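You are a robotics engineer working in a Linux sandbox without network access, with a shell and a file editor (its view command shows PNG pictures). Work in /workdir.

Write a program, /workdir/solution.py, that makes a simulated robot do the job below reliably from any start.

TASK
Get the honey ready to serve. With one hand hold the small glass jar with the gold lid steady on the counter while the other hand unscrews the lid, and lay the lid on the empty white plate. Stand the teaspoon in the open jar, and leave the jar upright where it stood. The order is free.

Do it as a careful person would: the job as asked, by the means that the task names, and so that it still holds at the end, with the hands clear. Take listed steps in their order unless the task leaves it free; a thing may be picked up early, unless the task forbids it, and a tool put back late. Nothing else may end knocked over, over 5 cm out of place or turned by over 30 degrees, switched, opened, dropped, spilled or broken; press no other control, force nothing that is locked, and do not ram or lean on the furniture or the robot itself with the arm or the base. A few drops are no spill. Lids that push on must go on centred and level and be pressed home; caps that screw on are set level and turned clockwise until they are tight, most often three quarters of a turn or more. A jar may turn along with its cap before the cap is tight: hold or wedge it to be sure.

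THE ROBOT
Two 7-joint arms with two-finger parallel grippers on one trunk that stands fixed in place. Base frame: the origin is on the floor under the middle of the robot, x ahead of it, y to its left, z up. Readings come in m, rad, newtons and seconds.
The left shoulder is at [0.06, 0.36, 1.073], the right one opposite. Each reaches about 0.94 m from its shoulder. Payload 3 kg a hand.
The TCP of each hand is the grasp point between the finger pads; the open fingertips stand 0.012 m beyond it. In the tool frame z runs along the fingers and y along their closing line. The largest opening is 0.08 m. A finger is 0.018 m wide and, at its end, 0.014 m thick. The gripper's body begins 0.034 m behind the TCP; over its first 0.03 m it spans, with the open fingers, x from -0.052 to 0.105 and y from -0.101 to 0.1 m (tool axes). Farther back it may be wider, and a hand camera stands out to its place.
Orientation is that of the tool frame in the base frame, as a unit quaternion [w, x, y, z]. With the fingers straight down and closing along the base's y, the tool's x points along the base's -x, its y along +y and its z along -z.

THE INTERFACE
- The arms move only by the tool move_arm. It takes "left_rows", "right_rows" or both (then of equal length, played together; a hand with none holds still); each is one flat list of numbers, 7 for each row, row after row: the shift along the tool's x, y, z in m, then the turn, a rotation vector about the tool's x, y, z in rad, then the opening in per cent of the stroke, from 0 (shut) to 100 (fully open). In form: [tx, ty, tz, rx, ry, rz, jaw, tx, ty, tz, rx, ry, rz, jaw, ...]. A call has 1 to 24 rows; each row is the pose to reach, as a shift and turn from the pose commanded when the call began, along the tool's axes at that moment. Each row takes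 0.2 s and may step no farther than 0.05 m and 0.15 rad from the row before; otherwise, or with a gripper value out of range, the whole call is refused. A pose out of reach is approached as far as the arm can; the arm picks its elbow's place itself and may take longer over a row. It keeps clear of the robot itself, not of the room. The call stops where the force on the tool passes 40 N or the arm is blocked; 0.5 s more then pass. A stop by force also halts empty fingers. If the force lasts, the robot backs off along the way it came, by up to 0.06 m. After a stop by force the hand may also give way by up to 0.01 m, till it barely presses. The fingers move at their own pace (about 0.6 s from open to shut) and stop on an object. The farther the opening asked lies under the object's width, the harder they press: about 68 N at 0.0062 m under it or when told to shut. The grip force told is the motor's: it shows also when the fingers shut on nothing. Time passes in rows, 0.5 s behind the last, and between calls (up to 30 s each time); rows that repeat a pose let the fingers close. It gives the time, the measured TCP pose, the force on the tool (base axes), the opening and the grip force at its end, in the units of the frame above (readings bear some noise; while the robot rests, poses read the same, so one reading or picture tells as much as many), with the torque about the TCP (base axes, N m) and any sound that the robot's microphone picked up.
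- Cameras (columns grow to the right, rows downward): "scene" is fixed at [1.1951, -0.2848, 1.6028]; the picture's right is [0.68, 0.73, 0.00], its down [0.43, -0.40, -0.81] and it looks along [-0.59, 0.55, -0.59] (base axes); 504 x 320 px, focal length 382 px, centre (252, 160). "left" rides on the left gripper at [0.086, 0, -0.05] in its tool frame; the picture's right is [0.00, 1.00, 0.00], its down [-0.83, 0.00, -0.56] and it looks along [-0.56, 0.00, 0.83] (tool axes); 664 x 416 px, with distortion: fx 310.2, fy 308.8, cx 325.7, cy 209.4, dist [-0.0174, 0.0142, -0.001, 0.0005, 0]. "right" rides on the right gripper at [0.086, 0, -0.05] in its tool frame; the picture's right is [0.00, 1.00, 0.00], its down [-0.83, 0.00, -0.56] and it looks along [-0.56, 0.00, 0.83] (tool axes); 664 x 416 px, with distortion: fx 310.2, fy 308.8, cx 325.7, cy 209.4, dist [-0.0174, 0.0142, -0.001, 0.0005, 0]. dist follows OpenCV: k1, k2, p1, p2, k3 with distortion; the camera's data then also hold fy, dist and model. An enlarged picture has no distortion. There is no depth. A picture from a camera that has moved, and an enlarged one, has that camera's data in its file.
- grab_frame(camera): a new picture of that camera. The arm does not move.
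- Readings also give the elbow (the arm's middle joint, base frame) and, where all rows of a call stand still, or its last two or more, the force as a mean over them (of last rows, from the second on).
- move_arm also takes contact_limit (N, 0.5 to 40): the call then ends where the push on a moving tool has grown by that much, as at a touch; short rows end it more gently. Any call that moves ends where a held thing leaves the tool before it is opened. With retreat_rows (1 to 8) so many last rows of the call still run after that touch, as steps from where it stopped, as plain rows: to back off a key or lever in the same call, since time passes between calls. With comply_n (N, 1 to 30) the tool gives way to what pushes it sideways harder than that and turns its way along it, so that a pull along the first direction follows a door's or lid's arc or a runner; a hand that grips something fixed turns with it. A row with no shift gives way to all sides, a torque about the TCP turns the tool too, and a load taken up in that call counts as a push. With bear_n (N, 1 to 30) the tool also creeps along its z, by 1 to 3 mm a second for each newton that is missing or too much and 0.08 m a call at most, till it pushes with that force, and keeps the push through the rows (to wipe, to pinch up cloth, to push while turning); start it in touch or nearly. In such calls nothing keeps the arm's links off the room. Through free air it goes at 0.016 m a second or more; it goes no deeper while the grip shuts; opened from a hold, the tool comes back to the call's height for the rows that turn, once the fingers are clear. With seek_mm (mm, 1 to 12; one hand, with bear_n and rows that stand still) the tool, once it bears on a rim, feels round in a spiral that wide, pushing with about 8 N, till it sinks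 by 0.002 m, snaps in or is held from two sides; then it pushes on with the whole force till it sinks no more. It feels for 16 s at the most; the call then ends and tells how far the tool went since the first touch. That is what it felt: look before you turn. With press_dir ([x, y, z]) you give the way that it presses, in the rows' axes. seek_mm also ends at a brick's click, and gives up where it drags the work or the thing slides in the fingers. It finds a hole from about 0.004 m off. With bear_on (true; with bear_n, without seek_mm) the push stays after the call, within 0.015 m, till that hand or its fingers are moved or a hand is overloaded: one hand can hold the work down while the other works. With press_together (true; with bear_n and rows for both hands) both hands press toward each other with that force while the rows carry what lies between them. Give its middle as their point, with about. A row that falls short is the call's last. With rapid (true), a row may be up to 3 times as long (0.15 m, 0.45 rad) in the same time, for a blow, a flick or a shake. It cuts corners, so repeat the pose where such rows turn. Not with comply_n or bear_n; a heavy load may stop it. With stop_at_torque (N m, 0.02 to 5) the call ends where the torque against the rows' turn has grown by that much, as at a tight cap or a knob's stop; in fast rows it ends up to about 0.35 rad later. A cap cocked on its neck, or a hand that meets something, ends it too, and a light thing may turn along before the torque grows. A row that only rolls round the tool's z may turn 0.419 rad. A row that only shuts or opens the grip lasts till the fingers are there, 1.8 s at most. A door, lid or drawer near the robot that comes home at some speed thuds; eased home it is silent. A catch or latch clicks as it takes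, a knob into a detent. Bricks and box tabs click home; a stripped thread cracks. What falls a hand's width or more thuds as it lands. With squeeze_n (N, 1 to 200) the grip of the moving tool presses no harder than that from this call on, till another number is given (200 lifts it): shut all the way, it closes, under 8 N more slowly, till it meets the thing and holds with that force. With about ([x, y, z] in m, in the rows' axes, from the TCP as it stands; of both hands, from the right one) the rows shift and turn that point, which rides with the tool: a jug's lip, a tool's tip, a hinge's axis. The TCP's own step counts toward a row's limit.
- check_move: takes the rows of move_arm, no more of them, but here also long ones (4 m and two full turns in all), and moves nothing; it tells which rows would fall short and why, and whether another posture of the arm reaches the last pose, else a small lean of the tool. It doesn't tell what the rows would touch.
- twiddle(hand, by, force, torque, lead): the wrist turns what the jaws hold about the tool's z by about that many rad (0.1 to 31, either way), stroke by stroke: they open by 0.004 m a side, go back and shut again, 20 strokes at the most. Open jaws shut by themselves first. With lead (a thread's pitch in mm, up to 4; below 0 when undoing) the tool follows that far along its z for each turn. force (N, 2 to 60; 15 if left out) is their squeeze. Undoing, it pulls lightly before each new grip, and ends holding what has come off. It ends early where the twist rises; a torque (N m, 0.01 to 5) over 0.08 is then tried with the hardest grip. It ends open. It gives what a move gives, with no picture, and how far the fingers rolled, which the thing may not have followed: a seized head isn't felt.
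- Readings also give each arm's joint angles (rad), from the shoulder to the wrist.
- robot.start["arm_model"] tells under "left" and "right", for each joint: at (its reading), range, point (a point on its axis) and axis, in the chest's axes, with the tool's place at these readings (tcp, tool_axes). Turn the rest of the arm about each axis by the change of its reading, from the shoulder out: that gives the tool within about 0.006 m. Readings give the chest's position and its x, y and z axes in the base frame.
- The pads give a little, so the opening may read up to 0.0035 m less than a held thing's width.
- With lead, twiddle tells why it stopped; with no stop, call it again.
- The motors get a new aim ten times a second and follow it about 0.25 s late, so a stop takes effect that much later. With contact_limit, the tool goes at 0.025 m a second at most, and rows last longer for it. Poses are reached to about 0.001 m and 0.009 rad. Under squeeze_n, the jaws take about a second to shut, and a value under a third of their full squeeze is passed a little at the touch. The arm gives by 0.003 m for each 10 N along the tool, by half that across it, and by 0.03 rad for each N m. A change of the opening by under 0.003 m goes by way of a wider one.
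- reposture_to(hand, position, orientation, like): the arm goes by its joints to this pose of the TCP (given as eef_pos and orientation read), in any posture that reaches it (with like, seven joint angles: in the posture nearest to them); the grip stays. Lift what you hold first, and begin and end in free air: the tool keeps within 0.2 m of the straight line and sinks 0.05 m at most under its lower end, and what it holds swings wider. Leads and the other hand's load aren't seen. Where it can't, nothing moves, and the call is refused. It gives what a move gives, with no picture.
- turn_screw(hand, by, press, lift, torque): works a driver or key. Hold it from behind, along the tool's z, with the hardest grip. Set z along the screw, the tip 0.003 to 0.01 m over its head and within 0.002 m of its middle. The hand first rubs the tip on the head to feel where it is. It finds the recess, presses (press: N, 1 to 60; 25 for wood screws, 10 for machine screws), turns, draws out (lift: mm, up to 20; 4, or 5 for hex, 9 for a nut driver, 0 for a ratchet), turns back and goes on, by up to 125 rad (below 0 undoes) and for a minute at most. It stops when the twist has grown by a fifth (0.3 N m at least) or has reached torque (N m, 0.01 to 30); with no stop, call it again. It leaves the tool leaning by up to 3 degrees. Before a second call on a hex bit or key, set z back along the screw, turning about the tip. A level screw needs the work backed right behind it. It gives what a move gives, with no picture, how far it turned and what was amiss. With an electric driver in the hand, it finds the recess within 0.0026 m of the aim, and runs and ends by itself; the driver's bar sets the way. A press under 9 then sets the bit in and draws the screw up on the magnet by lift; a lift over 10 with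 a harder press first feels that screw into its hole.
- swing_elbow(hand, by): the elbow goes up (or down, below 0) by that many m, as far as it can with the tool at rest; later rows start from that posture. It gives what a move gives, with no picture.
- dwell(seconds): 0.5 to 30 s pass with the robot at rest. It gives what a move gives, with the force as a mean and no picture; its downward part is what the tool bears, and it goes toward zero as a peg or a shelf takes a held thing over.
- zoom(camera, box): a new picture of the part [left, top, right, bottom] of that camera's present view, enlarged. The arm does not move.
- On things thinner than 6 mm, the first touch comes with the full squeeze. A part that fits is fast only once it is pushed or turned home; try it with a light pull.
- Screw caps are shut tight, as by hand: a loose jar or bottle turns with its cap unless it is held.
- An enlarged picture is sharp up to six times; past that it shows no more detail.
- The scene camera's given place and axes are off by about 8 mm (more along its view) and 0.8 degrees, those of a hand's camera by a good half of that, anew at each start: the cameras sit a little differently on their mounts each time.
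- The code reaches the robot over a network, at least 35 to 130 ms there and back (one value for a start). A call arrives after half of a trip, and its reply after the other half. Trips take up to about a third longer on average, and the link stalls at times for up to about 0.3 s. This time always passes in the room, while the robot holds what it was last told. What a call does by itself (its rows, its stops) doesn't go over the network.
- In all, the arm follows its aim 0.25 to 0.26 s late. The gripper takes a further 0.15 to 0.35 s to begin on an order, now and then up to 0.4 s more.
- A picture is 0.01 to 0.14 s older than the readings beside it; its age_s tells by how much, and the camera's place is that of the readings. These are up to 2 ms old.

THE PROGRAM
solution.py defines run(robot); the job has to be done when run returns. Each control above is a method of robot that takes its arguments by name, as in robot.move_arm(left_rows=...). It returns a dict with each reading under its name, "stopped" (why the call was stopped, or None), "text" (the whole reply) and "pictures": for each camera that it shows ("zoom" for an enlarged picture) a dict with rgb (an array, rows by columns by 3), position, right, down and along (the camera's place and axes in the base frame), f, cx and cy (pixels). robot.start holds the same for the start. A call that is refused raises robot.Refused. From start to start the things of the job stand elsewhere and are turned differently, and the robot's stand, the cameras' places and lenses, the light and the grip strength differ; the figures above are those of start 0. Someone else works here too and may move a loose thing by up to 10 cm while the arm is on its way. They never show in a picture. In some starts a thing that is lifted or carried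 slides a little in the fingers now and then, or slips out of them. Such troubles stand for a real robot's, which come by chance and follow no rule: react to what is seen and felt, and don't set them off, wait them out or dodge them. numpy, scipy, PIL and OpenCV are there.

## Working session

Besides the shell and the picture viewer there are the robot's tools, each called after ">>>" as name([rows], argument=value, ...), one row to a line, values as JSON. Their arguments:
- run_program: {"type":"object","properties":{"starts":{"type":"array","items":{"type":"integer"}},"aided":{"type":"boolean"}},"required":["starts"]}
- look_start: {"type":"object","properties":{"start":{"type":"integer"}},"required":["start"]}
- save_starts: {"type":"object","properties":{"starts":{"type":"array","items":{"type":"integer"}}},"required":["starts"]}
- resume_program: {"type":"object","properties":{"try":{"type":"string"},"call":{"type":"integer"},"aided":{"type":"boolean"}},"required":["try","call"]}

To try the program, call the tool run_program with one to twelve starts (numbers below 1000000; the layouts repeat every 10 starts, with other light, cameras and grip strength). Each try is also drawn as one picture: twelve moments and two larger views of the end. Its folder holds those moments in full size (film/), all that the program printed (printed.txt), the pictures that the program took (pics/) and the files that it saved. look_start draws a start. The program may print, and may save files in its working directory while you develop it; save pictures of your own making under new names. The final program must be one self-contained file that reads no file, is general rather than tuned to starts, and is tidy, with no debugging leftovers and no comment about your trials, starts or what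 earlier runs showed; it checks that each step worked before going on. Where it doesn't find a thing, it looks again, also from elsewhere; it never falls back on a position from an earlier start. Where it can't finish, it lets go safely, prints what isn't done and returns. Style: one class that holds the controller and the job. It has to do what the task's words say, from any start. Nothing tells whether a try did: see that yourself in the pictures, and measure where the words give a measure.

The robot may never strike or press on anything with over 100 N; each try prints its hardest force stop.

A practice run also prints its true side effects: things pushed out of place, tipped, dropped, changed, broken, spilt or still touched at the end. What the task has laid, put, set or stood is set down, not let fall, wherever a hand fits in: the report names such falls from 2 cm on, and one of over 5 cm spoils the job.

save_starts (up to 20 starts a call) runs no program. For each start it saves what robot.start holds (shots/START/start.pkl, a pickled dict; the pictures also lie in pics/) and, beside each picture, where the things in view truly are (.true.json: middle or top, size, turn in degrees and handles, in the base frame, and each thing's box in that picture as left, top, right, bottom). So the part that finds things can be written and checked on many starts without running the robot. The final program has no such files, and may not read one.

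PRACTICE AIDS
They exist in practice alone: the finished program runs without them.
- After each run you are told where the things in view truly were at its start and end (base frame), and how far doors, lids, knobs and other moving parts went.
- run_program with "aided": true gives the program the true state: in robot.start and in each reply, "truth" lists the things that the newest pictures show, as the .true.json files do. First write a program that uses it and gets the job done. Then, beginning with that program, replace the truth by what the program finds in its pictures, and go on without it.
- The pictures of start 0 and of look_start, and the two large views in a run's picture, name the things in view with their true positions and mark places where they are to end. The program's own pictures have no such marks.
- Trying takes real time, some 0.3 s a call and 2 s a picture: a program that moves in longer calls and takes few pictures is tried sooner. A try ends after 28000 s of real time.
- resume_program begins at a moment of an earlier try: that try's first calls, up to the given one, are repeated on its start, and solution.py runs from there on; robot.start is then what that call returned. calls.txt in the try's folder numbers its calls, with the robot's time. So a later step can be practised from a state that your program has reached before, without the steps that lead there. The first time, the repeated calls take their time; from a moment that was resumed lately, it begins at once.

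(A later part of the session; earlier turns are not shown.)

View /workdir/runs/043_start30/film.png

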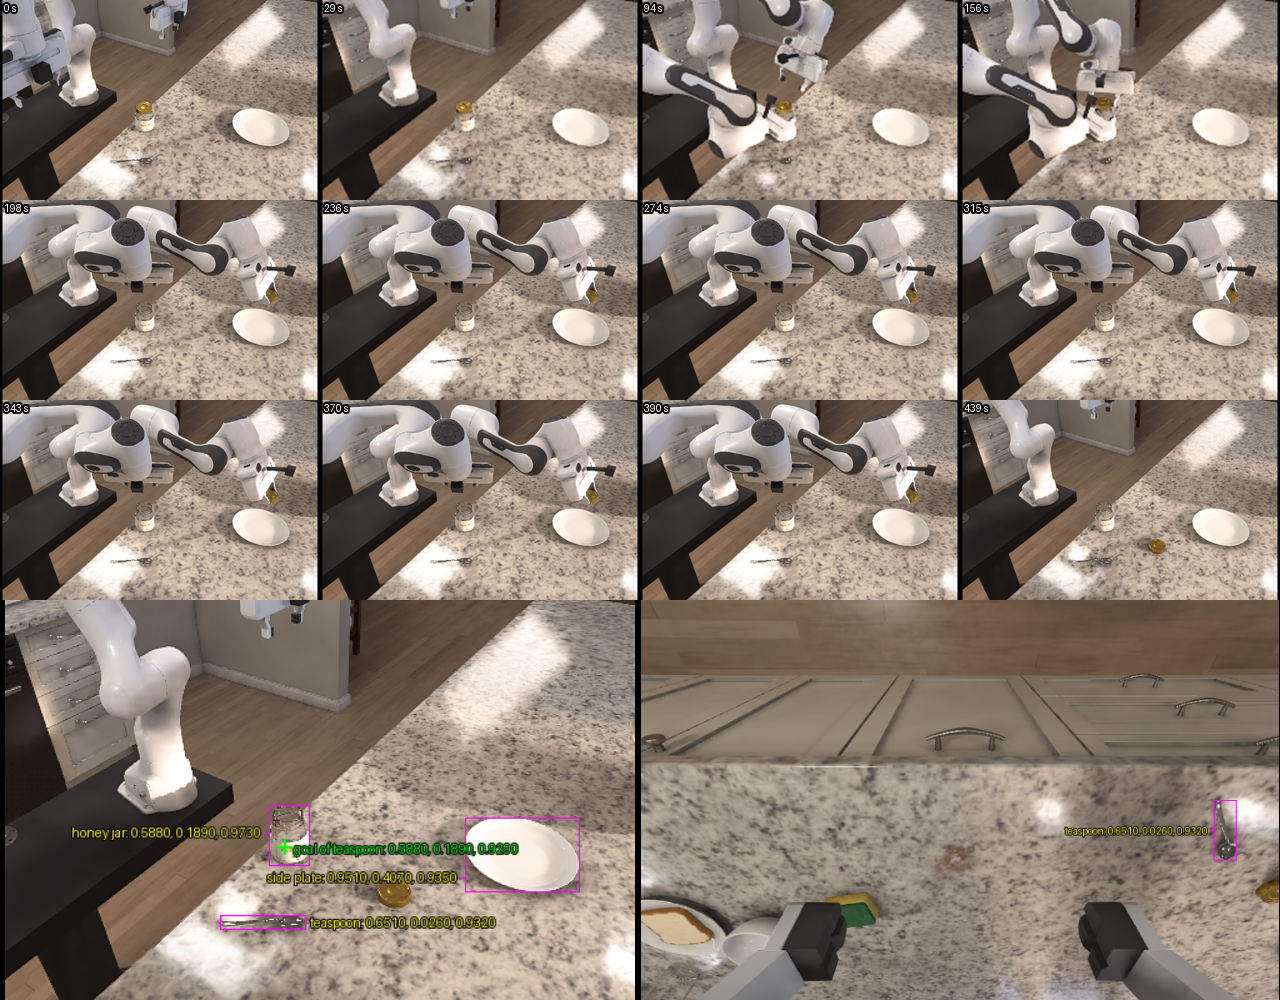

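```bash
cd /workdir; ls runs/043_start30/pics | tail -12; echo "import sys; sys.path.insert(0,'/workdir/dev')
from harness import run" > solution.py; cat dev/mont.py
```

```text
384_scene.json
384_scene.png
385_zoom.json
385_zoom.png
390_left.json
390_left.png
393_scene.json
393_scene.png
394_zoom.json
394_zoom.png
399_left.json
399_left.png
import sys,cv2,numpy as np
def mont(files,out,cols,scale=1.0):
    ims=[cv2.imread(f) if isinstance(f,str) else f for f in files]
    h=max(i.shape[0] for i in ims); w=max(i.shape[1] for i in ims)
    rows=(len(ims)+cols-1)//cols
    M=np.zeros((rows*h,cols*w,3),np.uint8)
    for k,i in enumerate(ims):
        M[k//cols*h:k//cols*h+i.shape[0],k%cols*w:k%cols*w+i.shape[1]]=i
    if scale!=1: M=cv2.resize(M,None,fx=scale,fy=scale,interpolation=cv2.INTER_AREA)
    cv2.imwrite(out,M)
if __name__=='__main__':
    mont(sys.argv[4:],sys.argv[1],int(sys.argv[2]),float(sys.argv[3]))
```

View /workdir/runs/043_start30/pics/390_left.png

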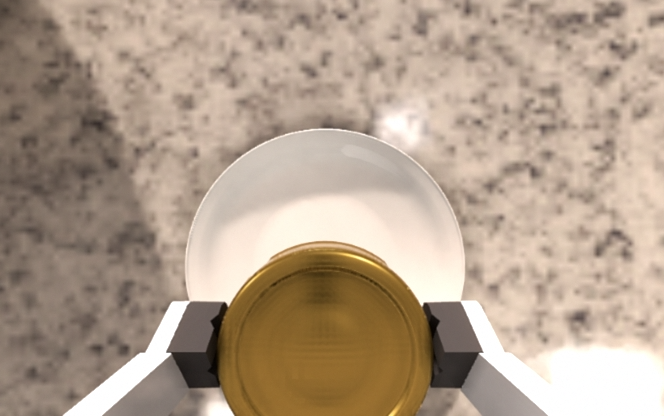

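```bash
cd /workdir; ls runs/*/views.pkl | wc -l; ls runs/*/views.pkl | tr '\n' ' '; du -sh runs; cat dev/t16.py; cat dev/t19.py; df -h /workdir | tail -1
```

```text
42
runs/012_start3/views.pkl runs/013_start3/views.pkl runs/014_start0/views.pkl runs/014_start1/views.pkl runs/014_start2/views.pkl runs/014_start4/views.pkl runs/014_start5/views.pkl runs/014_start6/views.pkl runs/014_start7/views.pkl runs/014_start8/views.pkl runs/014_start9/views.pkl runs/015_start9/views.pkl runs/016_start10/views.pkl runs/016_start11/views.pkl runs/016_start13/views.pkl runs/016_start14/views.pkl runs/016_start15/views.pkl runs/016_start16/views.pkl runs/016_start17/views.pkl runs/016_start18/views.pkl runs/016_start19/views.pkl runs/016_start20/views.pkl runs/016_start23/views.pkl runs/016_start24/views.pkl runs/022_start10/views.pkl runs/022_start16/views.pkl runs/026_start16/views.pkl runs/026_start2/views.pkl runs/027_start16/views.pkl runs/027_start2/views.pkl runs/033_start2/views.pkl runs/035_start2/views.pkl runs/036_start2/views.pkl runs/037_start2/views.pkl runs/038_start2/views.pkl runs/039_start2/views.pkl runs/040_start12/views.pkl runs/040_start2/views.pkl runs/041_start2/views.pkl runs/041_start22/views.pkl runs/041_start32/views.pkl runs/042_start22/views.pkl 3.4G	runs
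from off import *
def cases(folder):
    j,vs=runviews(folder)
    return j,[e for e in pickle.load(open(f'/workdir/runs/{folder}/extra.pkl','rb'))]
if __name__=='__main__':
    j,E=cases('022_start16'); ims=[]
    E=[e for e in E if e[0]=='tip']
    for e in [E[0],E[3],E[4],E[9]]:
        _,n,views,poses,exp,true=e; j.spoon_in_hand=exp; r=j.find_held_tip(views,poses); ch=j.maps[0]
        p,t=poses[1]; c=j.project(views[1],p+t@exp*0.6).astype(int)
        for im in (views[0].rgb[...,::-1],views[1].rgb[...,::-1],np.dstack([np.uint8(ch*255*(views[0].reach>1)*(views[1].reach>1))]*3)):
            im=cv2.copyMakeBorder(im,200,200,200,200,0); ims.append(im[c[1]+200-130:c[1]+200+130,c[0]+200-170:c[0]+200+170])
    mont(ims,'m.png',3,1.2)
from t16 import *
def feats(j,view,jar):
    radii,angles=np.meshgrid(np.arange(0,0.036,0.0003),np.arange(0,360,1.0))
    pts=j.spot(jar,JAR_HEIGHT)+np.dstack([radii*np.cos(np.radians(angles)),radii*np.sin(np.radians(angles)),0*radii])
    b=j.brightness(view)
    crisp=abs(j.blur(b,1.2)-j.blur(b,2.5))
    c,_=j.sample(view,crisp,pts)
    r=radii[0]
    # weakest link along a ray from the middle to the rim
    wide=cv2.dilate(np.vstack([c[-20:],c,c[:20]]),np.ones((9,1)))[20:-20]
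    inner=c[:,(r>0.004)&(r<0.019)]
    ray=inner.mean(axis=1)
    pb,_=j.sample(view,j.blur(b,0.7),pts)
    d=abs(np.diff(pb,axis=1))[:,(r[1:]>0.022)&(r[1:]<0.031)].mean(axis=1)
    d=np.convolve(np.r_[d[-4:],d,d[:4]],np.ones(9)/9,'valid')
    return dict(p50=np.median(inner),p95=np.percentile(inner,95),p98=np.percentile(inner,98),ray=ray.max(),gap=d.min()/np.median(d))
if __name__=='__main__':
  for f in sys.argv[1:]:
    j,E=cases(f)
    for e in E:
        if e[0]=='in':
            T=e[4]; true='teaspoon' in T and np.linalg.norm((T['teaspoon'][0]-T['honey jar'][0])[:2])<0.025
            print(f,true,{k:round(float(v),4) for k,v in feats(j,e[2],e[3]).items()})
/dev/vda        252G  5.0G   77G   7% /
```

>>> run_program(starts=[31,33,34,35,36,37,38,39,40], aided=true)

```text
start 31: the program ran to its end; ended at 480 s after 239 calls; force stops 0; side effects: none; picture: runs/044_start31/film.png
truly, at the start (base frame, m): honey jar middle [0.809, 0.253, 0.973], turned 37.0 degrees; side plate middle [0.624, 0.606, 0.935], turned 5.0 degrees; teaspoon middle [0.568, -0.114, 0.932], turned -130.0 degrees; honey jar top [0.809, 0.253, 0.929], turned 37.0 degrees
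truly, at the end (base frame, m): honey jar middle [0.812, 0.25, 0.973], turned 41.0 degrees; side plate middle [0.624, 0.606, 0.935], turned 5.0 degrees; lid middle [0.625, 0.601, 0.938], turned -71.0 degrees
Setback: the spoon has slipped out of the left hand
Setback: the spoon has slipped out of the right hand
Setback: the spoon has slipped out of the right hand
The honey is ready to serve.
calls 239 cpu 95 TRUE lid-plate 0.005 h 0.013 tilt 0 | spoon-jar 0.017 h 0.072 | jar tilt 0

start 33: the program ran to its end; ended at 445 s after 250 calls; force stops 0; side effects: teaspoon is still touched; picture: runs/044_start33/film.png
truly, at the start (base frame, m): honey jar middle [0.602, 0.001, 0.973], turned 156.0 degrees; side plate middle [0.8, 0.338, 0.935], turned 130.0 degrees; teaspoon middle [0.671, -0.314, 0.932], turned -96.0 degrees; honey jar top [0.602, 0.001, 0.929], turned 156.0 degrees; lid middle [0.602, 0.001, 1.017], turned 156.0 degrees
truly, at the end (base frame, m): honey jar middle [0.601, 0.003, 0.973], turned 156.0 degrees; side plate middle [0.8, 0.338, 0.935], turned 130.0 degrees; teaspoon middle [0.385, -0.373, 1.239], turned 169.0 degrees; honey jar top [0.601, 0.003, 0.929], turned 156.0 degrees
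Setback: the right hand has not got the spoon
Setback: the spoon is not to be seen where it was
Setback: the spoon is not to be seen
Setback: the spoon is not to be seen
Setback: the spoon is not to be seen
Not done: standing the spoon in the jar; a last look at it all.
calls 250 cpu 141 TRUE lid-plate 0.003 h 0.013 tilt 0 | spoon-jar 0.434 h 0.314 | jar tilt 0

start 34: the program ran to its end; ended at 311 s after 166 calls; force stops 0; side effects: none; picture: runs/044_start34/film.png
truly, at the start (base frame, m): honey jar middle [0.575, -0.026, 0.973], turned 122.0 degrees; side plate middle [0.888, 0.338, 0.935], turned -109.0 degrees; teaspoon middle [0.869, -0.034, 0.932], turned 19.0 degrees; honey jar top [0.575, -0.026, 0.929], turned 122.0 degrees; lid middle [0.575, -0.026, 1.017], turned 122.0 degrees
truly, at the end (base frame, m): honey jar middle [0.577, -0.025, 0.973], turned 119.0 degrees; side plate middle [0.888, 0.338, 0.935], turned -109.0 degrees; teaspoon middle [0.565, -0.015, 0.997], turned -34.0 degrees; honey jar top [0.577, -0.025, 0.929], turned 119.0 degrees
Setback: the spoon has slipped out of the right hand
The honey is ready to serve.
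calls 166 cpu 69 TRUE lid-plate 0.003 h 0.013 tilt 0 | spoon-jar 0.016 h 0.072 | jar tilt 0

start 35: the program ran to its end; ended at 262 s after 144 calls; force stops 0; side effects: none; picture: runs/044_start35/film.png
truly, at the start (base frame, m): honey jar middle [0.611, 0.183, 0.973], turned 85.0 degrees; side plate middle [0.754, 0.49, 0.935], turned -42.0 degrees; teaspoon middle [0.589, -0.058, 0.932], turned -158.0 degrees; honey jar top [0.611, 0.183, 0.929], turned 85.0 degrees; lid middle [0.611, 0.183, 1.017], turned 85.0 degrees
truly, at the end (base frame, m): honey jar middle [0.611, 0.183, 0.973], turned 85.0 degrees; side plate middle [0.754, 0.49, 0.935], turned -42.0 degrees; teaspoon middle [0.604, 0.172, 0.996], turned 46.0 degrees; honey jar top [0.611, 0.183, 0.929], turned 85.0 degrees
truly, parts that move: middle unit top drawer slides from 0 (shut) to 480 (open) mm: 0 at the start, 0 to 0 on the way, 0 at the end
The honey is ready to serve.
calls 144 cpu 62 TRUE lid-plate 0.002 h 0.013 tilt 0 | spoon-jar 0.013 h 0.071 | jar tilt 0

start 36: the program ran to its end; ended at 296 s after 156 calls; force stops 0; side effects: none; picture: runs/044_start36/film.png
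truly, at the start (base frame, m): honey jar middle [0.57, -0.165, 0.973], turned -2.0 degrees; side plate middle [0.635, 0.213, 0.935], turned -86.0 degrees; teaspoon middle [0.76, -0.077, 0.932], turned 127.0 degrees; honey jar top [0.57, -0.165, 0.929], turned -2.0 degrees; lid middle [0.57, -0.165, 1.017], turned -2.0 degrees
truly, at the end (base frame, m): honey jar middle [0.571, -0.164, 0.973], turned -2.0 degrees; side plate middle [0.635, 0.213, 0.935], turned -86.0 degrees; teaspoon middle [0.563, -0.15, 0.998], turned -63.0 degrees; honey jar top [0.571, -0.164, 0.929], turned -2.0 degrees; lid middle [0.633, 0.212, 0.938], turned 70.0 degrees
truly, parts that move: middle unit top drawer slides from 0 (shut) to 480 (open) mm: 0 at the start, 0 to 0 on the way, 0 at the end
The honey is ready to serve.
calls 156 cpu 65 TRUE lid-plate 0.002 h 0.013 tilt 0 | spoon-jar 0.016 h 0.073 | jar tilt 0

start 37: the program ran to its end; ended at 281 s after 148 calls; force stops 0; side effects: none; picture: runs/044_start37/film.png
truly, at the start (base frame, m): honey jar middle [0.615, 0.0, 0.973], turned 155.0 degrees; side plate middle [0.786, 0.384, 0.935], turned -151.0 degrees; teaspoon middle [0.801, -0.024, 0.932], turned -19.0 degrees; honey jar top [0.615, 0.0, 0.929], turned 155.0 degrees; lid middle [0.615, 0.0, 1.017], turned 155.0 degrees
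truly, at the end (base frame, m): honey jar middle [0.615, 0.0, 0.973], turned 155.0 degrees; side plate middle [0.786, 0.384, 0.935], turned -151.0 degrees; teaspoon middle [0.609, -0.012, 0.996], turned 58.0 degrees; honey jar top [0.615, 0.0, 0.929], turned 155.0 degrees
truly, parts that move: middle unit top drawer slides from 0 (shut) to 480 (open) mm: 0 at the start, 0 to 0 on the way, 0 at the end
The honey is ready to serve.
calls 148 cpu 63 TRUE lid-plate 0.002 h 0.013 tilt 0 | spoon-jar 0.013 h 0.071 | jar tilt 0

start 38: the program ran to its end; ended at 257 s after 141 calls; force stops 0; side effects: none; picture: runs/044_start38/film.png
truly, at the start (base frame, m): honey jar middle [0.732, 0.244, 0.973], turned -15.0 degrees; side plate middle [0.479, 0.44, 0.935], turned 63.0 degrees; teaspoon middle [0.472, -0.275, 0.932], turned 116.0 degrees; honey jar top [0.732, 0.244, 0.929], turned -15.0 degrees; lid middle [0.732, 0.244, 1.017], turned -15.0 degrees
truly, at the end (base frame, m): honey jar middle [0.732, 0.244, 0.973], turned -15.0 degrees; side plate middle [0.479, 0.44, 0.935], turned 63.0 degrees; teaspoon middle [0.743, 0.256, 0.998], turned -128.0 degrees; honey jar top [0.732, 0.244, 0.929], turned -15.0 degrees; lid middle [0.48, 0.44, 0.938], turned -116.0 degrees
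The honey is ready to serve.
calls 141 cpu 65 TRUE lid-plate 0.001 h 0.013 tilt 0 | spoon-jar 0.016 h 0.073 | jar tilt 0

start 39: the program ran to its end; ended at 408 s after 209 calls; force stops 0; side effects: none; picture: runs/044_start39/film.png
truly, at the start (base frame, m): honey jar middle [0.925, 0.08, 0.973], turned 115.0 degrees; side plate middle [0.871, 0.436, 0.935], turned 157.0 degrees; teaspoon middle [0.723, 0.094, 0.932], turned -73.0 degrees; honey jar top [0.925, 0.08, 0.929], turned 115.0 degrees
truly, at the end (base frame, m): honey jar middle [0.925, 0.078, 0.973], turned 115.0 degrees; side plate middle [0.871, 0.436, 0.935], turned 157.0 degrees; teaspoon middle [0.919, 0.062, 0.998], turned 71.0 degrees; honey jar top [0.925, 0.078, 0.929], turned 115.0 degrees
truly, parts that move: middle unit top drawer slides from 0 (shut) to 480 (open) mm: 0 at the start, 0 to 0 on the way, 0 at the end
The honey is ready to serve.
calls 209 cpu 69 TRUE lid-plate 0.001 h 0.013 tilt 0 | spoon-jar 0.017 h 0.073 | jar tilt 0

start 40: the program ran to its end; ended at 287 s after 150 calls; force stops 0; side effects: none; picture: runs/044_start40/film.png
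truly, at the start (base frame, m): honey jar middle [0.588, 0.189, 0.973], turned 48.0 degrees; side plate middle [0.951, 0.407, 0.935], turned -27.0 degrees; teaspoon middle [0.651, 0.026, 0.932], turned 31.0 degrees; honey jar top [0.588, 0.189, 0.929], turned 48.0 degrees; lid middle [0.588, 0.189, 1.017], turned 48.0 degrees
truly, at the end (base frame, m): honey jar middle [0.59, 0.189, 0.973], turned 48.0 degrees; side plate middle [0.951, 0.407, 0.935], turned -27.0 degrees; teaspoon middle [0.581, 0.177, 0.997], turned 62.0 degrees; honey jar top [0.59, 0.189, 0.929], turned 48.0 degrees
truly, parts that move: middle unit top drawer slides from 0 (shut) to 480 (open) mm: 0 at the start, 0 to 0 on the way, 0 at the end
The honey is ready to serve.
calls 149 cpu 64 TRUE lid-plate 0.004 h 0.013 tilt 0 | spoon-jar 0.015 h 0.072 | jar tilt 0
```

```bash
cd /workdir; grep -n "pick_spoon" runs/044_start33/log.txt | head -3; awk '/== pick_spoon/{f=1} f{print; n++} n>32{exit}' runs/044_start33/log.txt | cut -c1-220
```

```text
95:[94 181s] == pick_spoon ['right', (25, True)] 
107:[105 211s] SETBACK pick_spoon the right hand has not got the spoon
123:[112 221s] == pick_spoon ['right', (25, True)] 
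[94 181s] == pick_spoon ['right', (25, True)] 
[95 185s] reposture_to left {} p [0.6085 0.3883 1.2419] F [0.0, -0.9, 1.1] T [0.0, 0.02, 0.0] w 0.0795 clr [0.24  0.253] 
[96 187s] reposture_to left {} p [0.4197 0.4205 1.2642] F [-0.1, 0.5, 0.3] T [-0.02, 0.01, -0.02] w 0.0795 clr [0.233 0.265] 
[97 189s] reposture_to right {} p [ 0.6404 -0.1692  1.1032] F [-0.5, -0.1, -0.4] T [-0.03, -0.01, 0.02] w 0.08 clr [0.229 0.12 ] 
[98 192s] reposture_to right {} p [ 0.671  -0.3158  1.0807] F [-0.1, 0.0, 0.0] T [-0.05, -0.01, 0.03] w 0.08 clr [0.223 0.136] 
[100 193s]     find_spoon 1 -> [  0.674  -0.314 265.   ] score 3.48 err mm [3. 0.]
[101 198s] move_arm right {} p [ 0.6779 -0.2699  0.999 ] F [-0.3, 0.4, 0.2] T [0.02, -0.01, 0.0] w 0.0305 clr [0.145 0.051] 
[102 199s] move_arm right {} p [ 0.6783 -0.2691  0.9627] F [-0.2, 0.3, -0.1] T [0.0, -0.02, -0.01] w 0.0305 clr [0.115 0.016] 
[103 203s] move_arm right {'contact_limit': 2.5} p [ 0.6778 -0.269   0.9399] F [0.0, 0.1, 0.2] T [0.04, 0.0, 0.01] w 0.0305 clr [ 0.092 -0.002] ['stopped in row 19 (right hand): the force on the tool changed by as mu']
[104 209s] move_arm right {'squeeze_n': 6} p [ 0.678  -0.2693  0.9421] F [1.2, -0.3, 3.4] T [0.13, -0.06, 0.02] w 0.001 clr [ 0.094 -0.007] 
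[104 209s]    TRUTH teaspoon [ 0.667 -0.313  0.937] -104.0 85
[105 211s] move_arm right {'squeeze_n': 60} p [ 0.6779 -0.2692  0.942 ] F [-1.2, 0.7, 5.8] T [0.14, 0.02, 0.04] w 0.0002 clr [ 0.094 -0.007] 
[105 211s] SETBACK pick_spoon the right hand has not got the spoon
[105 211s] SETBACK fetch_spoon the right hand has not got the spoon
[105 211s] == recover [] 
[106 213s] move_arm right {'squeeze_n': 200} p [ 0.6778 -0.2692  0.942 ] F [0.0, -0.1, 0.2] T [0.01, -0.02, 0.01] w 0.0177 clr [ 0.095 -0.005] 
[106 213s]    TRUTH teaspoon [ 0.658 -0.312  0.937] -104.0 86
[107 215s] move_arm right {} p [ 0.6792 -0.2365  1.0076] F [-0.9, -0.1, 0.0] T [0.02, -0.01, 0.02] w 0.0177 clr [0.137 0.059] 
[107 215s]    TRUTH teaspoon [ 0.659 -0.279  1.003] -104.0 86
[108 217s] move_arm right {} p [ 0.6809 -0.2385  1.0847] F [-0.5, -0.6, 0.0] T [0.05, -0.01, 0.01] w 0.0177 clr [0.201 0.136] 
[108 217s]    TRUTH teaspoon [ 0.661 -0.281  1.08 ] -104.0 86
[109 219s] move_arm right {'squeeze_n': 200} p [ 0.6809 -0.2385  1.085 ] F [0.5, -0.2, -0.5] T [-0.02, 0.0, 0.03] w 0.0793 clr [0.201 0.14 ] 
[109 219s]    TRUTH teaspoon [ 0.63  -0.278  1.08 ] -104.0 86
[109 219s] == locate [] ['spoon']
[110 220s] reposture_to right {} p [ 0.6745 -0.2709  1.1547] F [0.1, -0.1, -0.2] T [0.02, -0.03, 0.05] w 0.0793 clr [0.218 0.208] 
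[110 220s]    TRUTH teaspoon [ 0.627 -0.315  1.157] -100.0 85
[112 221s]     find_spoon 1 -> [  0.51  -0.38 252.  ] score 2.45 err mm [-118.  -65.]
[112 221s] == fetch_spoon [] 
[112 221s] == pick_spoon ['right', (25, True)] 
[113 228s] reposture_to right {} p [ 0.5213 -0.344   1.0755] F [0.0, -1.0, -0.2] T [-0.01, -0.02, -0.01] w 0.0793 clr [0.217 0.129] 
[113 228s]    TRUTH teaspoon [ 0.463 -0.371  1.076] -117.0 85
[115 229s]     find_spoon 1 -> None score 1.06 err mm None
[115 229s] SETBACK pick_spoon the spoon is not to be seen where it was
```

View /workdir/runs/044_start33/film.png

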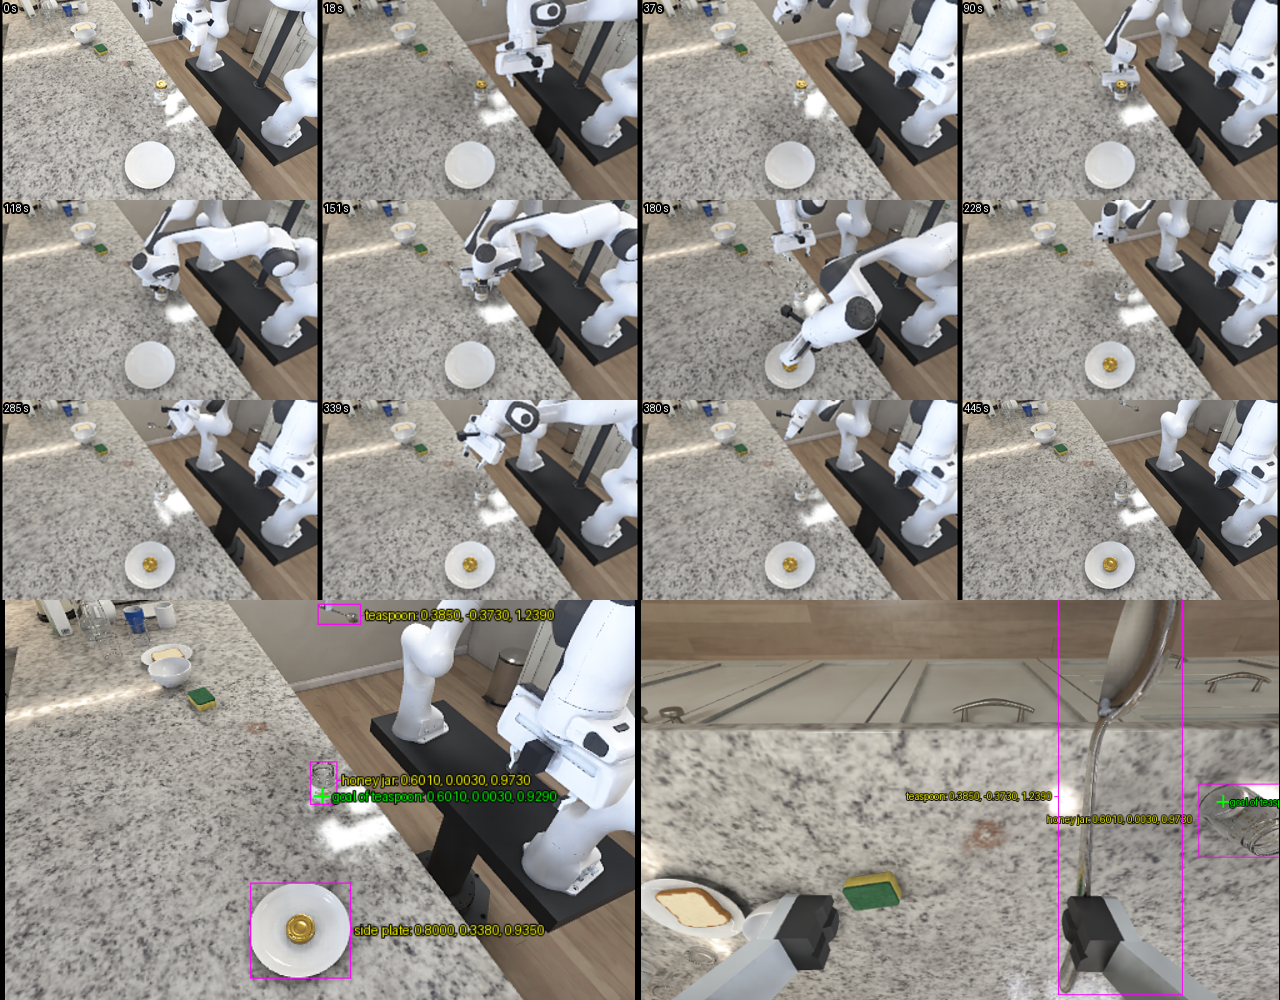

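```bash
cd /workdir; for f in runs/0{16,22,26,27,41,42,44}_*/log.txt; do grep -B1 -A3 "{'squeeze_n': 6}" $f | python3 -c "
import sys,re
for blk in sys.stdin.read().split('--\n'):
    L=blk.strip().split('\n')
    if len(L)<3: continue
    out=[]
    for l in L:
        m=re.search(r'move_arm (\w+) (\{.*?\}) p \[(.*?)\] F (\[.*?\]) T (\[.*?\]) w (\S+)',l)
        if m and (m[2]!='{}'): out.append('z%.4f Fz%5.1f w%s'%(float(m[3].split()[2]),eval(m[4])[2],m[6]))
        m=re.search(r'TRUTH teaspoon \[(.*?)\] (\S+) (\S+)',l)
        if m: out.append('[yaw %s tilt %s]'%(m[2],m[3]))
    print('$f'[5:16],' | '.join(out))
"; done
```

```text
016_start10 z0.9399 Fz  0.2 w0.0301 | z0.9400 Fz -0.1 w0.0072 | [yaw 30.0 tilt 3] | z0.9400 Fz  0.2 w0.0072
016_start11 z0.9398 Fz  1.3 w0.0299 | z0.9398 Fz -0.2 w0.0084 | z0.9398 Fz  0.2 w0.0079 | [yaw -129.0 tilt 1]
016_start13 z0.9400 Fz  0.4 w0.0303 | z0.9400 Fz  0.8 w0.0083 | z0.9400 Fz  0.5 w0.0078 | [yaw -97.0 tilt 0]
016_start14 z0.9399 Fz -0.2 w0.0298 | z0.9400 Fz  0.7 w0.0077 | [yaw 19.0 tilt 4] | z0.9400 Fz -0.3 w0.0077
016_start15 z0.9400 Fz  0.2 w0.0304 | z0.9400 Fz -0.2 w0.0072 | [yaw -156.0 tilt 2] | z0.9400 Fz  0.4 w0.0072
016_start16 z0.9388 Fz  0.2 w0.0298 | z0.9389 Fz  0.3 w0.0079 | [yaw 126.0 tilt 4] | z0.9389 Fz  0.0 w0.0079
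016_start17 z0.9386 Fz -0.2 w0.0299 | z0.9386 Fz -0.4 w0.0081 | z0.9386 Fz -0.3 w0.0081 | [yaw -19.0 tilt 0]
016_start18 z0.9399 Fz  0.0 w0.0298 | z0.9400 Fz  0.1 w0.0082 | z0.9400 Fz -0.3 w0.0079 | [yaw 117.0 tilt 1]
016_start23 z0.9401 Fz -0.3 w0.0303 | z0.9401 Fz  0.9 w0.0075 | [yaw -97.0 tilt 4] | z0.9401 Fz -0.1 w0.0075
016_start24 z0.9398 Fz -0.1 w0.0302 | z0.9399 Fz  1.0 w0.0083 | z0.9399 Fz  1.0 w0.0076 | [yaw 19.0 tilt 0]
022_start10 z0.9401 Fz  0.4 w0.0302 | z0.9402 Fz -0.1 w0.0074 | z0.9402 Fz -0.2 w0.0072 | [yaw 31.0 tilt 0]
022_start16 z0.9387 Fz  0.4 w0.03 | z0.9387 Fz -0.3 w0.0087 | z0.9387 Fz -0.3 w0.0076 | [yaw 126.0 tilt 1]
022_start16 z0.9388 Fz  0.6 w0.0301 | z0.9389 Fz -0.2 w0.008 | [yaw -2.0 tilt 15] | z0.9389 Fz  0.1 w0.0078
022_start16 z0.9399 Fz -0.3 w0.03 | z0.9401 Fz -0.2 w0.0083 | z0.9401 Fz  0.3 w0.0075 | [yaw -34.0 tilt 13]
022_start16 z0.9398 Fz  0.7 w0.0302 | z0.9399 Fz  0.3 w0.0086 | z0.9399 Fz  0.0 w0.008 | [yaw -37.0 tilt 176]
022_start16 z0.9400 Fz  0.5 w0.0299 | z0.9401 Fz -0.5 w0.0085 | z0.9401 Fz  0.2 w0.0082 | [yaw 0.0 tilt 176]
022_start16 z0.9401 Fz  0.3 w0.0306 | z0.9401 Fz -0.4 w0.008 | z0.9401 Fz -0.9 w0.0079 | [yaw -18.0 tilt 176]
022_start16 z0.9401 Fz  0.7 w0.0299 | z0.9401 Fz  0.6 w0.0079 | z0.9401 Fz -0.4 w0.0065 | [yaw -35.0 tilt 13]
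022_start16 z0.9400 Fz  0.7 w0.0303 | z0.9449 Fz  8.1 w0.0028 | [yaw -37.0 tilt 54] | z0.9468 Fz 11.7 w0.0007 | [yaw -40.0 tilt 81]
022_start16 z0.9399 Fz -0.5 w0.0305 | z0.9400 Fz -0.3 w0.008 | z0.9400 Fz  0.0 w0.0072 | [yaw -45.0 tilt 18]
022_start16 z0.9386 Fz  0.9 w0.0301 | z0.9387 Fz -0.6 w0.0071 | [yaw -31.0 tilt 1] | z0.9387 Fz  0.4 w0.0071
022_start16 z0.9400 Fz  0.1 w0.0299 | z0.9403 Fz -0.5 w0.0078 | z0.9403 Fz  0.3 w0.0074 | [yaw 0.0 tilt 4]
022_start16 z0.9399 Fz -0.8 w0.03 | z0.9399 Fz  0.5 w0.0083 | z0.9399 Fz  0.2 w0.0079 | [yaw -1.0 tilt 6]
022_start16 z0.9400 Fz  0.4 w0.0296 | z0.9400 Fz  0.4 w0.0079 | z0.9400 Fz -0.5 w0.0079 | [yaw -3.0 tilt 18]
022_start16 z0.9398 Fz -0.2 w0.0295 | z0.9398 Fz -0.7 w0.0081 | [yaw -1.0 tilt 15] | z0.9398 Fz -0.3 w0.0075
022_start16 z0.9400 Fz  0.1 w0.03 | z0.9399 Fz  0.0 w0.0086 | [yaw 8.0 tilt 176] | z0.9399 Fz -1.1 w0.0081
022_start16 z0.9399 Fz  1.6 w0.0297 | z0.9399 Fz -0.2 w0.0079 | [yaw 9.0 tilt 176] | z0.9399 Fz -0.5 w0.0079
022_start16 z0.9400 Fz  0.9 w0.03 | z0.9402 Fz  0.0 w0.0083 | z0.9402 Fz -0.2 w0.0084 | [yaw 0.0 tilt 176]
022_start16 z0.9399 Fz  0.1 w0.0304 | z0.9400 Fz -0.4 w0.0082 | z0.9400 Fz  0.3 w0.0081 | [yaw -7.0 tilt 169]
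022_start16 z0.9400 Fz  1.2 w0.0295 | z0.9399 Fz  0.2 w0.0087 | z0.9399 Fz  0.0 w0.0083 | [yaw 95.0 tilt 176]
022_start16 z0.9400 Fz  0.1 w0.0295 | z0.9402 Fz  0.2 w0.0082 | z0.9402 Fz -0.1 w0.0081 | [yaw 97.0 tilt 176]
022_start16 z0.9398 Fz -0.3 w0.0303 | z0.9399 Fz  0.0 w0.0071 | [yaw -109.0 tilt 19] | z0.9399 Fz  0.3 w0.0065
022_start16 z0.9386 Fz -0.1 w0.0297 | z0.9386 Fz  0.6 w0.0085 | z0.9386 Fz  0.0 w0.0079 | [yaw 29.0 tilt 176]
022_start16 z0.9402 Fz  0.4 w0.03 | z0.9402 Fz -0.1 w0.0091 | z0.9402 Fz  0.4 w0.0082 | [yaw 28.0 tilt 155]
026_start16 z0.9386 Fz  0.7 w0.0298 | z0.9386 Fz  0.4 w0.0088 | z0.9387 Fz  0.3 w0.0074 | [yaw 126.0 tilt 0]
026_start16 z0.9401 Fz  1.0 w0.0299 | z0.9400 Fz  0.0 w0.0086 | z0.9400 Fz  0.3 w0.0072 | [yaw -3.0 tilt 13]
026_start16 z0.9399 Fz  0.4 w0.0298 | z0.9401 Fz -0.2 w0.0074 | z0.9401 Fz -0.7 w0.0073 | [yaw -2.0 tilt 13]
027_start16 z0.9384 Fz  1.4 w0.0299 | z0.9386 Fz -0.6 w0.0078 | z0.9386 Fz  0.2 w0.0078 | [yaw 126.0 tilt 3]
027_start16 z0.9388 Fz  0.6 w0.0304 | z0.9388 Fz -0.2 w0.0082 | [yaw 127.0 tilt 1] | z0.9389 Fz  0.3 w0.0078
027_start2/ z0.9401 Fz  0.5 w0.0303 | z0.9402 Fz  0.0 w0.0076 | z0.9402 Fz  0.2 w0.0068 | [yaw -53.0 tilt 0]
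027_start2/ z0.9403 Fz  0.5 w0.0296 | z0.9403 Fz -0.1 w0.008 | z0.9403 Fz -0.3 w0.0069 | [yaw -59.0 tilt 1]
027_start2/ z0.9398 Fz  0.8 w0.0296 | z0.9399 Fz  0.5 w0.0072 | z0.9399 Fz -0.1 w0.0072 | [yaw -60.0 tilt 1]
027_start2/ z0.9401 Fz  0.3 w0.03 | z0.9402 Fz  0.0 w0.0081 | z0.9402 Fz  0.6 w0.0073 | [yaw -60.0 tilt 0]
027_start2/ z0.9400 Fz  0.2 w0.0297 | z0.9401 Fz -0.3 w0.0078 | z0.9400 Fz -0.6 w0.0071 | [yaw -60.0 tilt 0]
027_start2/ z0.9402 Fz -0.2 w0.03 | z0.9402 Fz -0.6 w0.0074 | [yaw -31.0 tilt 3] | z0.9402 Fz -1.1 w0.0074
027_start2/ z0.9399 Fz -0.1 w0.0306 | z0.9399 Fz -0.3 w0.0083 | z0.9399 Fz -0.1 w0.0083 | [yaw -31.0 tilt 30]
027_start2/ z0.9402 Fz  0.4 w0.0297 | z0.9404 Fz  0.4 w0.008 | [yaw -30.0 tilt 3] | z0.9404 Fz  0.1 w0.0071
027_start2/ z0.9401 Fz  0.6 w0.0299 | z0.9401 Fz  0.4 w0.0074 | [yaw -32.0 tilt 1] | z0.9401 Fz  0.1 w0.0074
027_start2/ z0.9401 Fz -0.1 w0.0306 | z0.9402 Fz  0.4 w0.0077 | z0.9402 Fz -0.2 w0.0077 | [yaw -31.0 tilt 2]
027_start2/ z0.9400 Fz  0.6 w0.0298 | z0.9401 Fz  0.1 w0.0084 | z0.9401 Fz -0.5 w0.0084 | [yaw -29.0 tilt 29]
027_start2/ z0.9400 Fz -0.1 w0.0302 | z0.9403 Fz  0.8 w0.0076 | [yaw -30.0 tilt 3] | z0.9404 Fz  0.6 w0.0076
027_start2/ z0.9401 Fz  0.1 w0.0303 | z0.9402 Fz -0.6 w0.0078 | [yaw -29.0 tilt 1] | z0.9402 Fz  0.3 w0.0078
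027_start2/ z0.9403 Fz  1.3 w0.0305 | z0.9403 Fz  0.1 w0.0073 | z0.9403 Fz  0.3 w0.0073 | [yaw 0.0 tilt 0]
027_start2/ z0.9400 Fz  0.1 w0.0302 | z0.9400 Fz -0.6 w0.0082 | z0.9400 Fz  1.3 w0.0073 | [yaw 0.0 tilt 0]
027_start2/ z0.9402 Fz  0.9 w0.0302 | z0.9403 Fz -0.1 w0.0075 | z0.9403 Fz  0.5 w0.0075 | [yaw -1.0 tilt 1]
027_start2/ z0.9400 Fz  0.1 w0.0304 | z0.9401 Fz  0.3 w0.0077 | z0.9401 Fz  0.2 w0.0077 | [yaw -1.0 tilt 2]
027_start2/ z0.9399 Fz -0.2 w0.0298 | z0.9400 Fz -0.1 w0.0077 | z0.9400 Fz -0.3 w0.0077 | [yaw 1.0 tilt 1]
027_start2/ z0.9400 Fz  0.0 w0.0296 | z0.9403 Fz  0.0 w0.0077 | z0.9403 Fz -0.3 w0.0077 | [yaw -1.0 tilt 1]
027_start2/ z0.9399 Fz -0.2 w0.0303 | z0.9402 Fz -0.3 w0.0083 | [yaw -2.0 tilt 3] | z0.9402 Fz  0.3 w0.007
041_start2/ z0.9400 Fz -0.5 w0.0305 | z0.9401 Fz  0.4 w0.0074 | z0.9401 Fz  0.7 w0.0074 | [yaw -53.0 tilt 1]
041_start2/ z0.9399 Fz -0.1 w0.0299 | z0.9401 Fz  0.8 w0.0078 | [yaw -1.0 tilt 5] | z0.9401 Fz -0.4 w0.0071
041_start2/ z0.9402 Fz  0.8 w0.0305 | z0.9402 Fz  0.2 w0.0079 | z0.9402 Fz -0.4 w0.0079 | [yaw 0.0 tilt 5]
041_start2/ z0.9399 Fz -0.7 w0.0302 | z0.9401 Fz -0.1 w0.0076 | z0.9400 Fz  0.8 w0.0076 | [yaw -1.0 tilt 5]
041_start2/ z0.9401 Fz  0.4 w0.0301 | z0.9402 Fz  1.9 w0.0072 | z0.9402 Fz  0.2 w0.0072 | [yaw 0.0 tilt 5]
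041_start2/ z0.9404 Fz  0.6 w0.0301 | z0.9400 Fz  0.2 w0.0075 | z0.9400 Fz -0.5 w0.0075 | [yaw 0.0 tilt 5]
041_start2/ z0.9402 Fz  1.4 w0.0298 | z0.9402 Fz -0.8 w0.0071 | z0.9402 Fz  0.6 w0.0071 | [yaw 0.0 tilt 1]
041_start2/ z0.9400 Fz  0.7 w0.0303 | z0.9401 Fz -0.2 w0.0076 | z0.9401 Fz  0.3 w0.0076 | [yaw 0.0 tilt 0]
041_start2/ z0.9402 Fz  0.9 w0.0304 | z0.9402 Fz  0.5 w0.0077 | [yaw -1.0 tilt 2] | z0.9402 Fz -0.1 w0.0071
041_start2/ z0.9402 Fz  0.1 w0.0296 | z0.9403 Fz  0.2 w0.0085 | z0.9404 Fz -0.5 w0.0074 | [yaw -1.0 tilt 0]
041_start2/ z0.9401 Fz  0.2 w0.0307 | z0.9402 Fz -0.1 w0.0085 | [yaw -1.0 tilt 2] | z0.9402 Fz -0.2 w0.0085
041_start22 z0.9403 Fz -0.2 w0.0297 | z0.9403 Fz -0.1 w0.0085 | z0.9404 Fz  0.9 w0.0074 | [yaw -53.0 tilt 1]
041_start22 z0.9399 Fz  0.2 w0.0299 | z0.9400 Fz -0.5 w0.0085 | [yaw -1.0 tilt 1] | z0.9399 Fz  0.4 w0.0076
041_start22 z0.9400 Fz  0.7 w0.0304 | z0.9400 Fz -0.2 w0.0082 | z0.9400 Fz  0.6 w0.0073 | [yaw -4.0 tilt 4]
041_start22 z0.9402 Fz  0.1 w0.0297 | z0.9402 Fz -0.1 w0.0083 | [yaw -3.0 tilt 3] | z0.9402 Fz  0.1 w0.0076
041_start22 z0.9400 Fz  0.6 w0.03 | z0.9400 Fz -0.2 w0.0069 | z0.9400 Fz  0.6 w0.0066 | [yaw -2.0 tilt 25]
041_start22 z0.9399 Fz  1.4 w0.0297 | z0.9399 Fz  2.1 w0.0066 | [yaw 24.0 tilt 18] | z0.9399 Fz  2.7 w0.0065
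041_start32 z0.9399 Fz  0.4 w0.0302 | z0.9399 Fz -0.2 w0.0082 | [yaw -54.0 tilt 3] | z0.9399 Fz  0.3 w0.007
041_start32 z0.9402 Fz  0.1 w0.0301 | z0.9402 Fz  0.6 w0.0071 | z0.9402 Fz  0.3 w0.0074 | [yaw 0.0 tilt 14]
041_start32 z0.9400 Fz  0.9 w0.0305 | z0.9400 Fz  0.2 w0.0071 | z0.9400 Fz -0.1 w0.0068 | [yaw 0.0 tilt 4]
041_start32 z0.9400 Fz  0.6 w0.0298 | z0.9401 Fz  0.6 w0.007 | z0.9401 Fz -0.7 w0.0069 | [yaw 1.0 tilt 1]
041_start32 z0.9399 Fz -1.1 w0.0297 | z0.9400 Fz  0.4 w0.008 | [yaw 1.0 tilt 2] | z0.9400 Fz  0.4 w0.0071
041_start32 z0.9399 Fz  0.9 w0.0303 | z0.9400 Fz -0.1 w0.0069 | [yaw -1.0 tilt 10] | z0.9400 Fz  0.3 w0.0068
042_start22 z0.9401 Fz -0.3 w0.0307 | z0.9402 Fz -0.3 w0.0072 | z0.9402 Fz -0.7 w0.0068 | [yaw 0.0 tilt 0]
042_start22 z0.9400 Fz  0.8 w0.0299 | z0.9401 Fz  0.5 w0.0084 | [yaw -32.0 tilt 4] | z0.9400 Fz  0.4 w0.0077
042_start22 z0.9400 Fz  0.5 w0.0296 | z0.9402 Fz -0.5 w0.0072 | z0.9402 Fz  0.1 w0.0072 | [yaw -29.0 tilt 20]
044_start31 z0.9401 Fz  0.4 w0.0294 | z0.9402 Fz -0.2 w0.0077 | z0.9402 Fz -0.1 w0.0072 | [yaw -130.0 tilt 0]
044_start31 z0.9399 Fz  0.3 w0.0295 | z0.9398 Fz -0.6 w0.0079 | [yaw -130.0 tilt 2] | z0.9398 Fz  0.4 w0.0073
044_start31 z0.9388 Fz  0.0 w0.0299 | z0.9388 Fz  0.2 w0.0087 | [yaw -133.0 tilt 7] | z0.9388 Fz  0.1 w0.0077
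044_start31 z0.9386 Fz  0.7 w0.0301 | z0.9386 Fz  0.6 w0.0089 | [yaw -137.0 tilt 3] | z0.9386 Fz  0.2 w0.0079
044_start33 z0.9399 Fz  0.2 w0.0305 | z0.9421 Fz  3.4 w0.001 | [yaw -104.0 tilt 85] | z0.9420 Fz  5.8 w0.0002
044_start34 z0.9386 Fz  0.8 w0.0299 | z0.9386 Fz  0.1 w0.0088 | z0.9386 Fz  0.5 w0.0076 | [yaw 18.0 tilt 13]
044_start34 z0.9387 Fz  0.8 w0.0305 | z0.9388 Fz -0.2 w0.0087 | [yaw 171.0 tilt 4] | z0.9388 Fz  0.4 w0.0087
044_start35 z0.9399 Fz -0.1 w0.0305 | z0.9400 Fz  0.2 w0.0079 | [yaw -158.0 tilt 1] | z0.9400 Fz -0.6 w0.0077
044_start36 z0.9388 Fz -0.4 w0.0297 | z0.9389 Fz -0.2 w0.0087 | [yaw 126.0 tilt 3] | z0.9389 Fz  0.3 w0.0078
044_start37 z0.9387 Fz -0.7 w0.0306 | z0.9389 Fz  0.2 w0.0087 | [yaw -20.0 tilt 8] | z0.9388 Fz -0.4 w0.0079
044_start38 z0.9400 Fz  0.0 w0.0299 | z0.9401 Fz  0.5 w0.0076 | z0.9401 Fz -1.1 w0.0075 | [yaw 116.0 tilt 0]
044_start39 z0.9399 Fz  0.3 w0.0299 | z0.9400 Fz  0.9 w0.0074 | z0.9400 Fz -0.3 w0.0071 | [yaw -73.0 tilt 0]
044_start40 z0.9399 Fz  0.6 w0.0299 | z0.9401 Fz  0.3 w0.0084 | [yaw 31.0 tilt 2] | z0.9401 Fz  0.2 w0.0076
```

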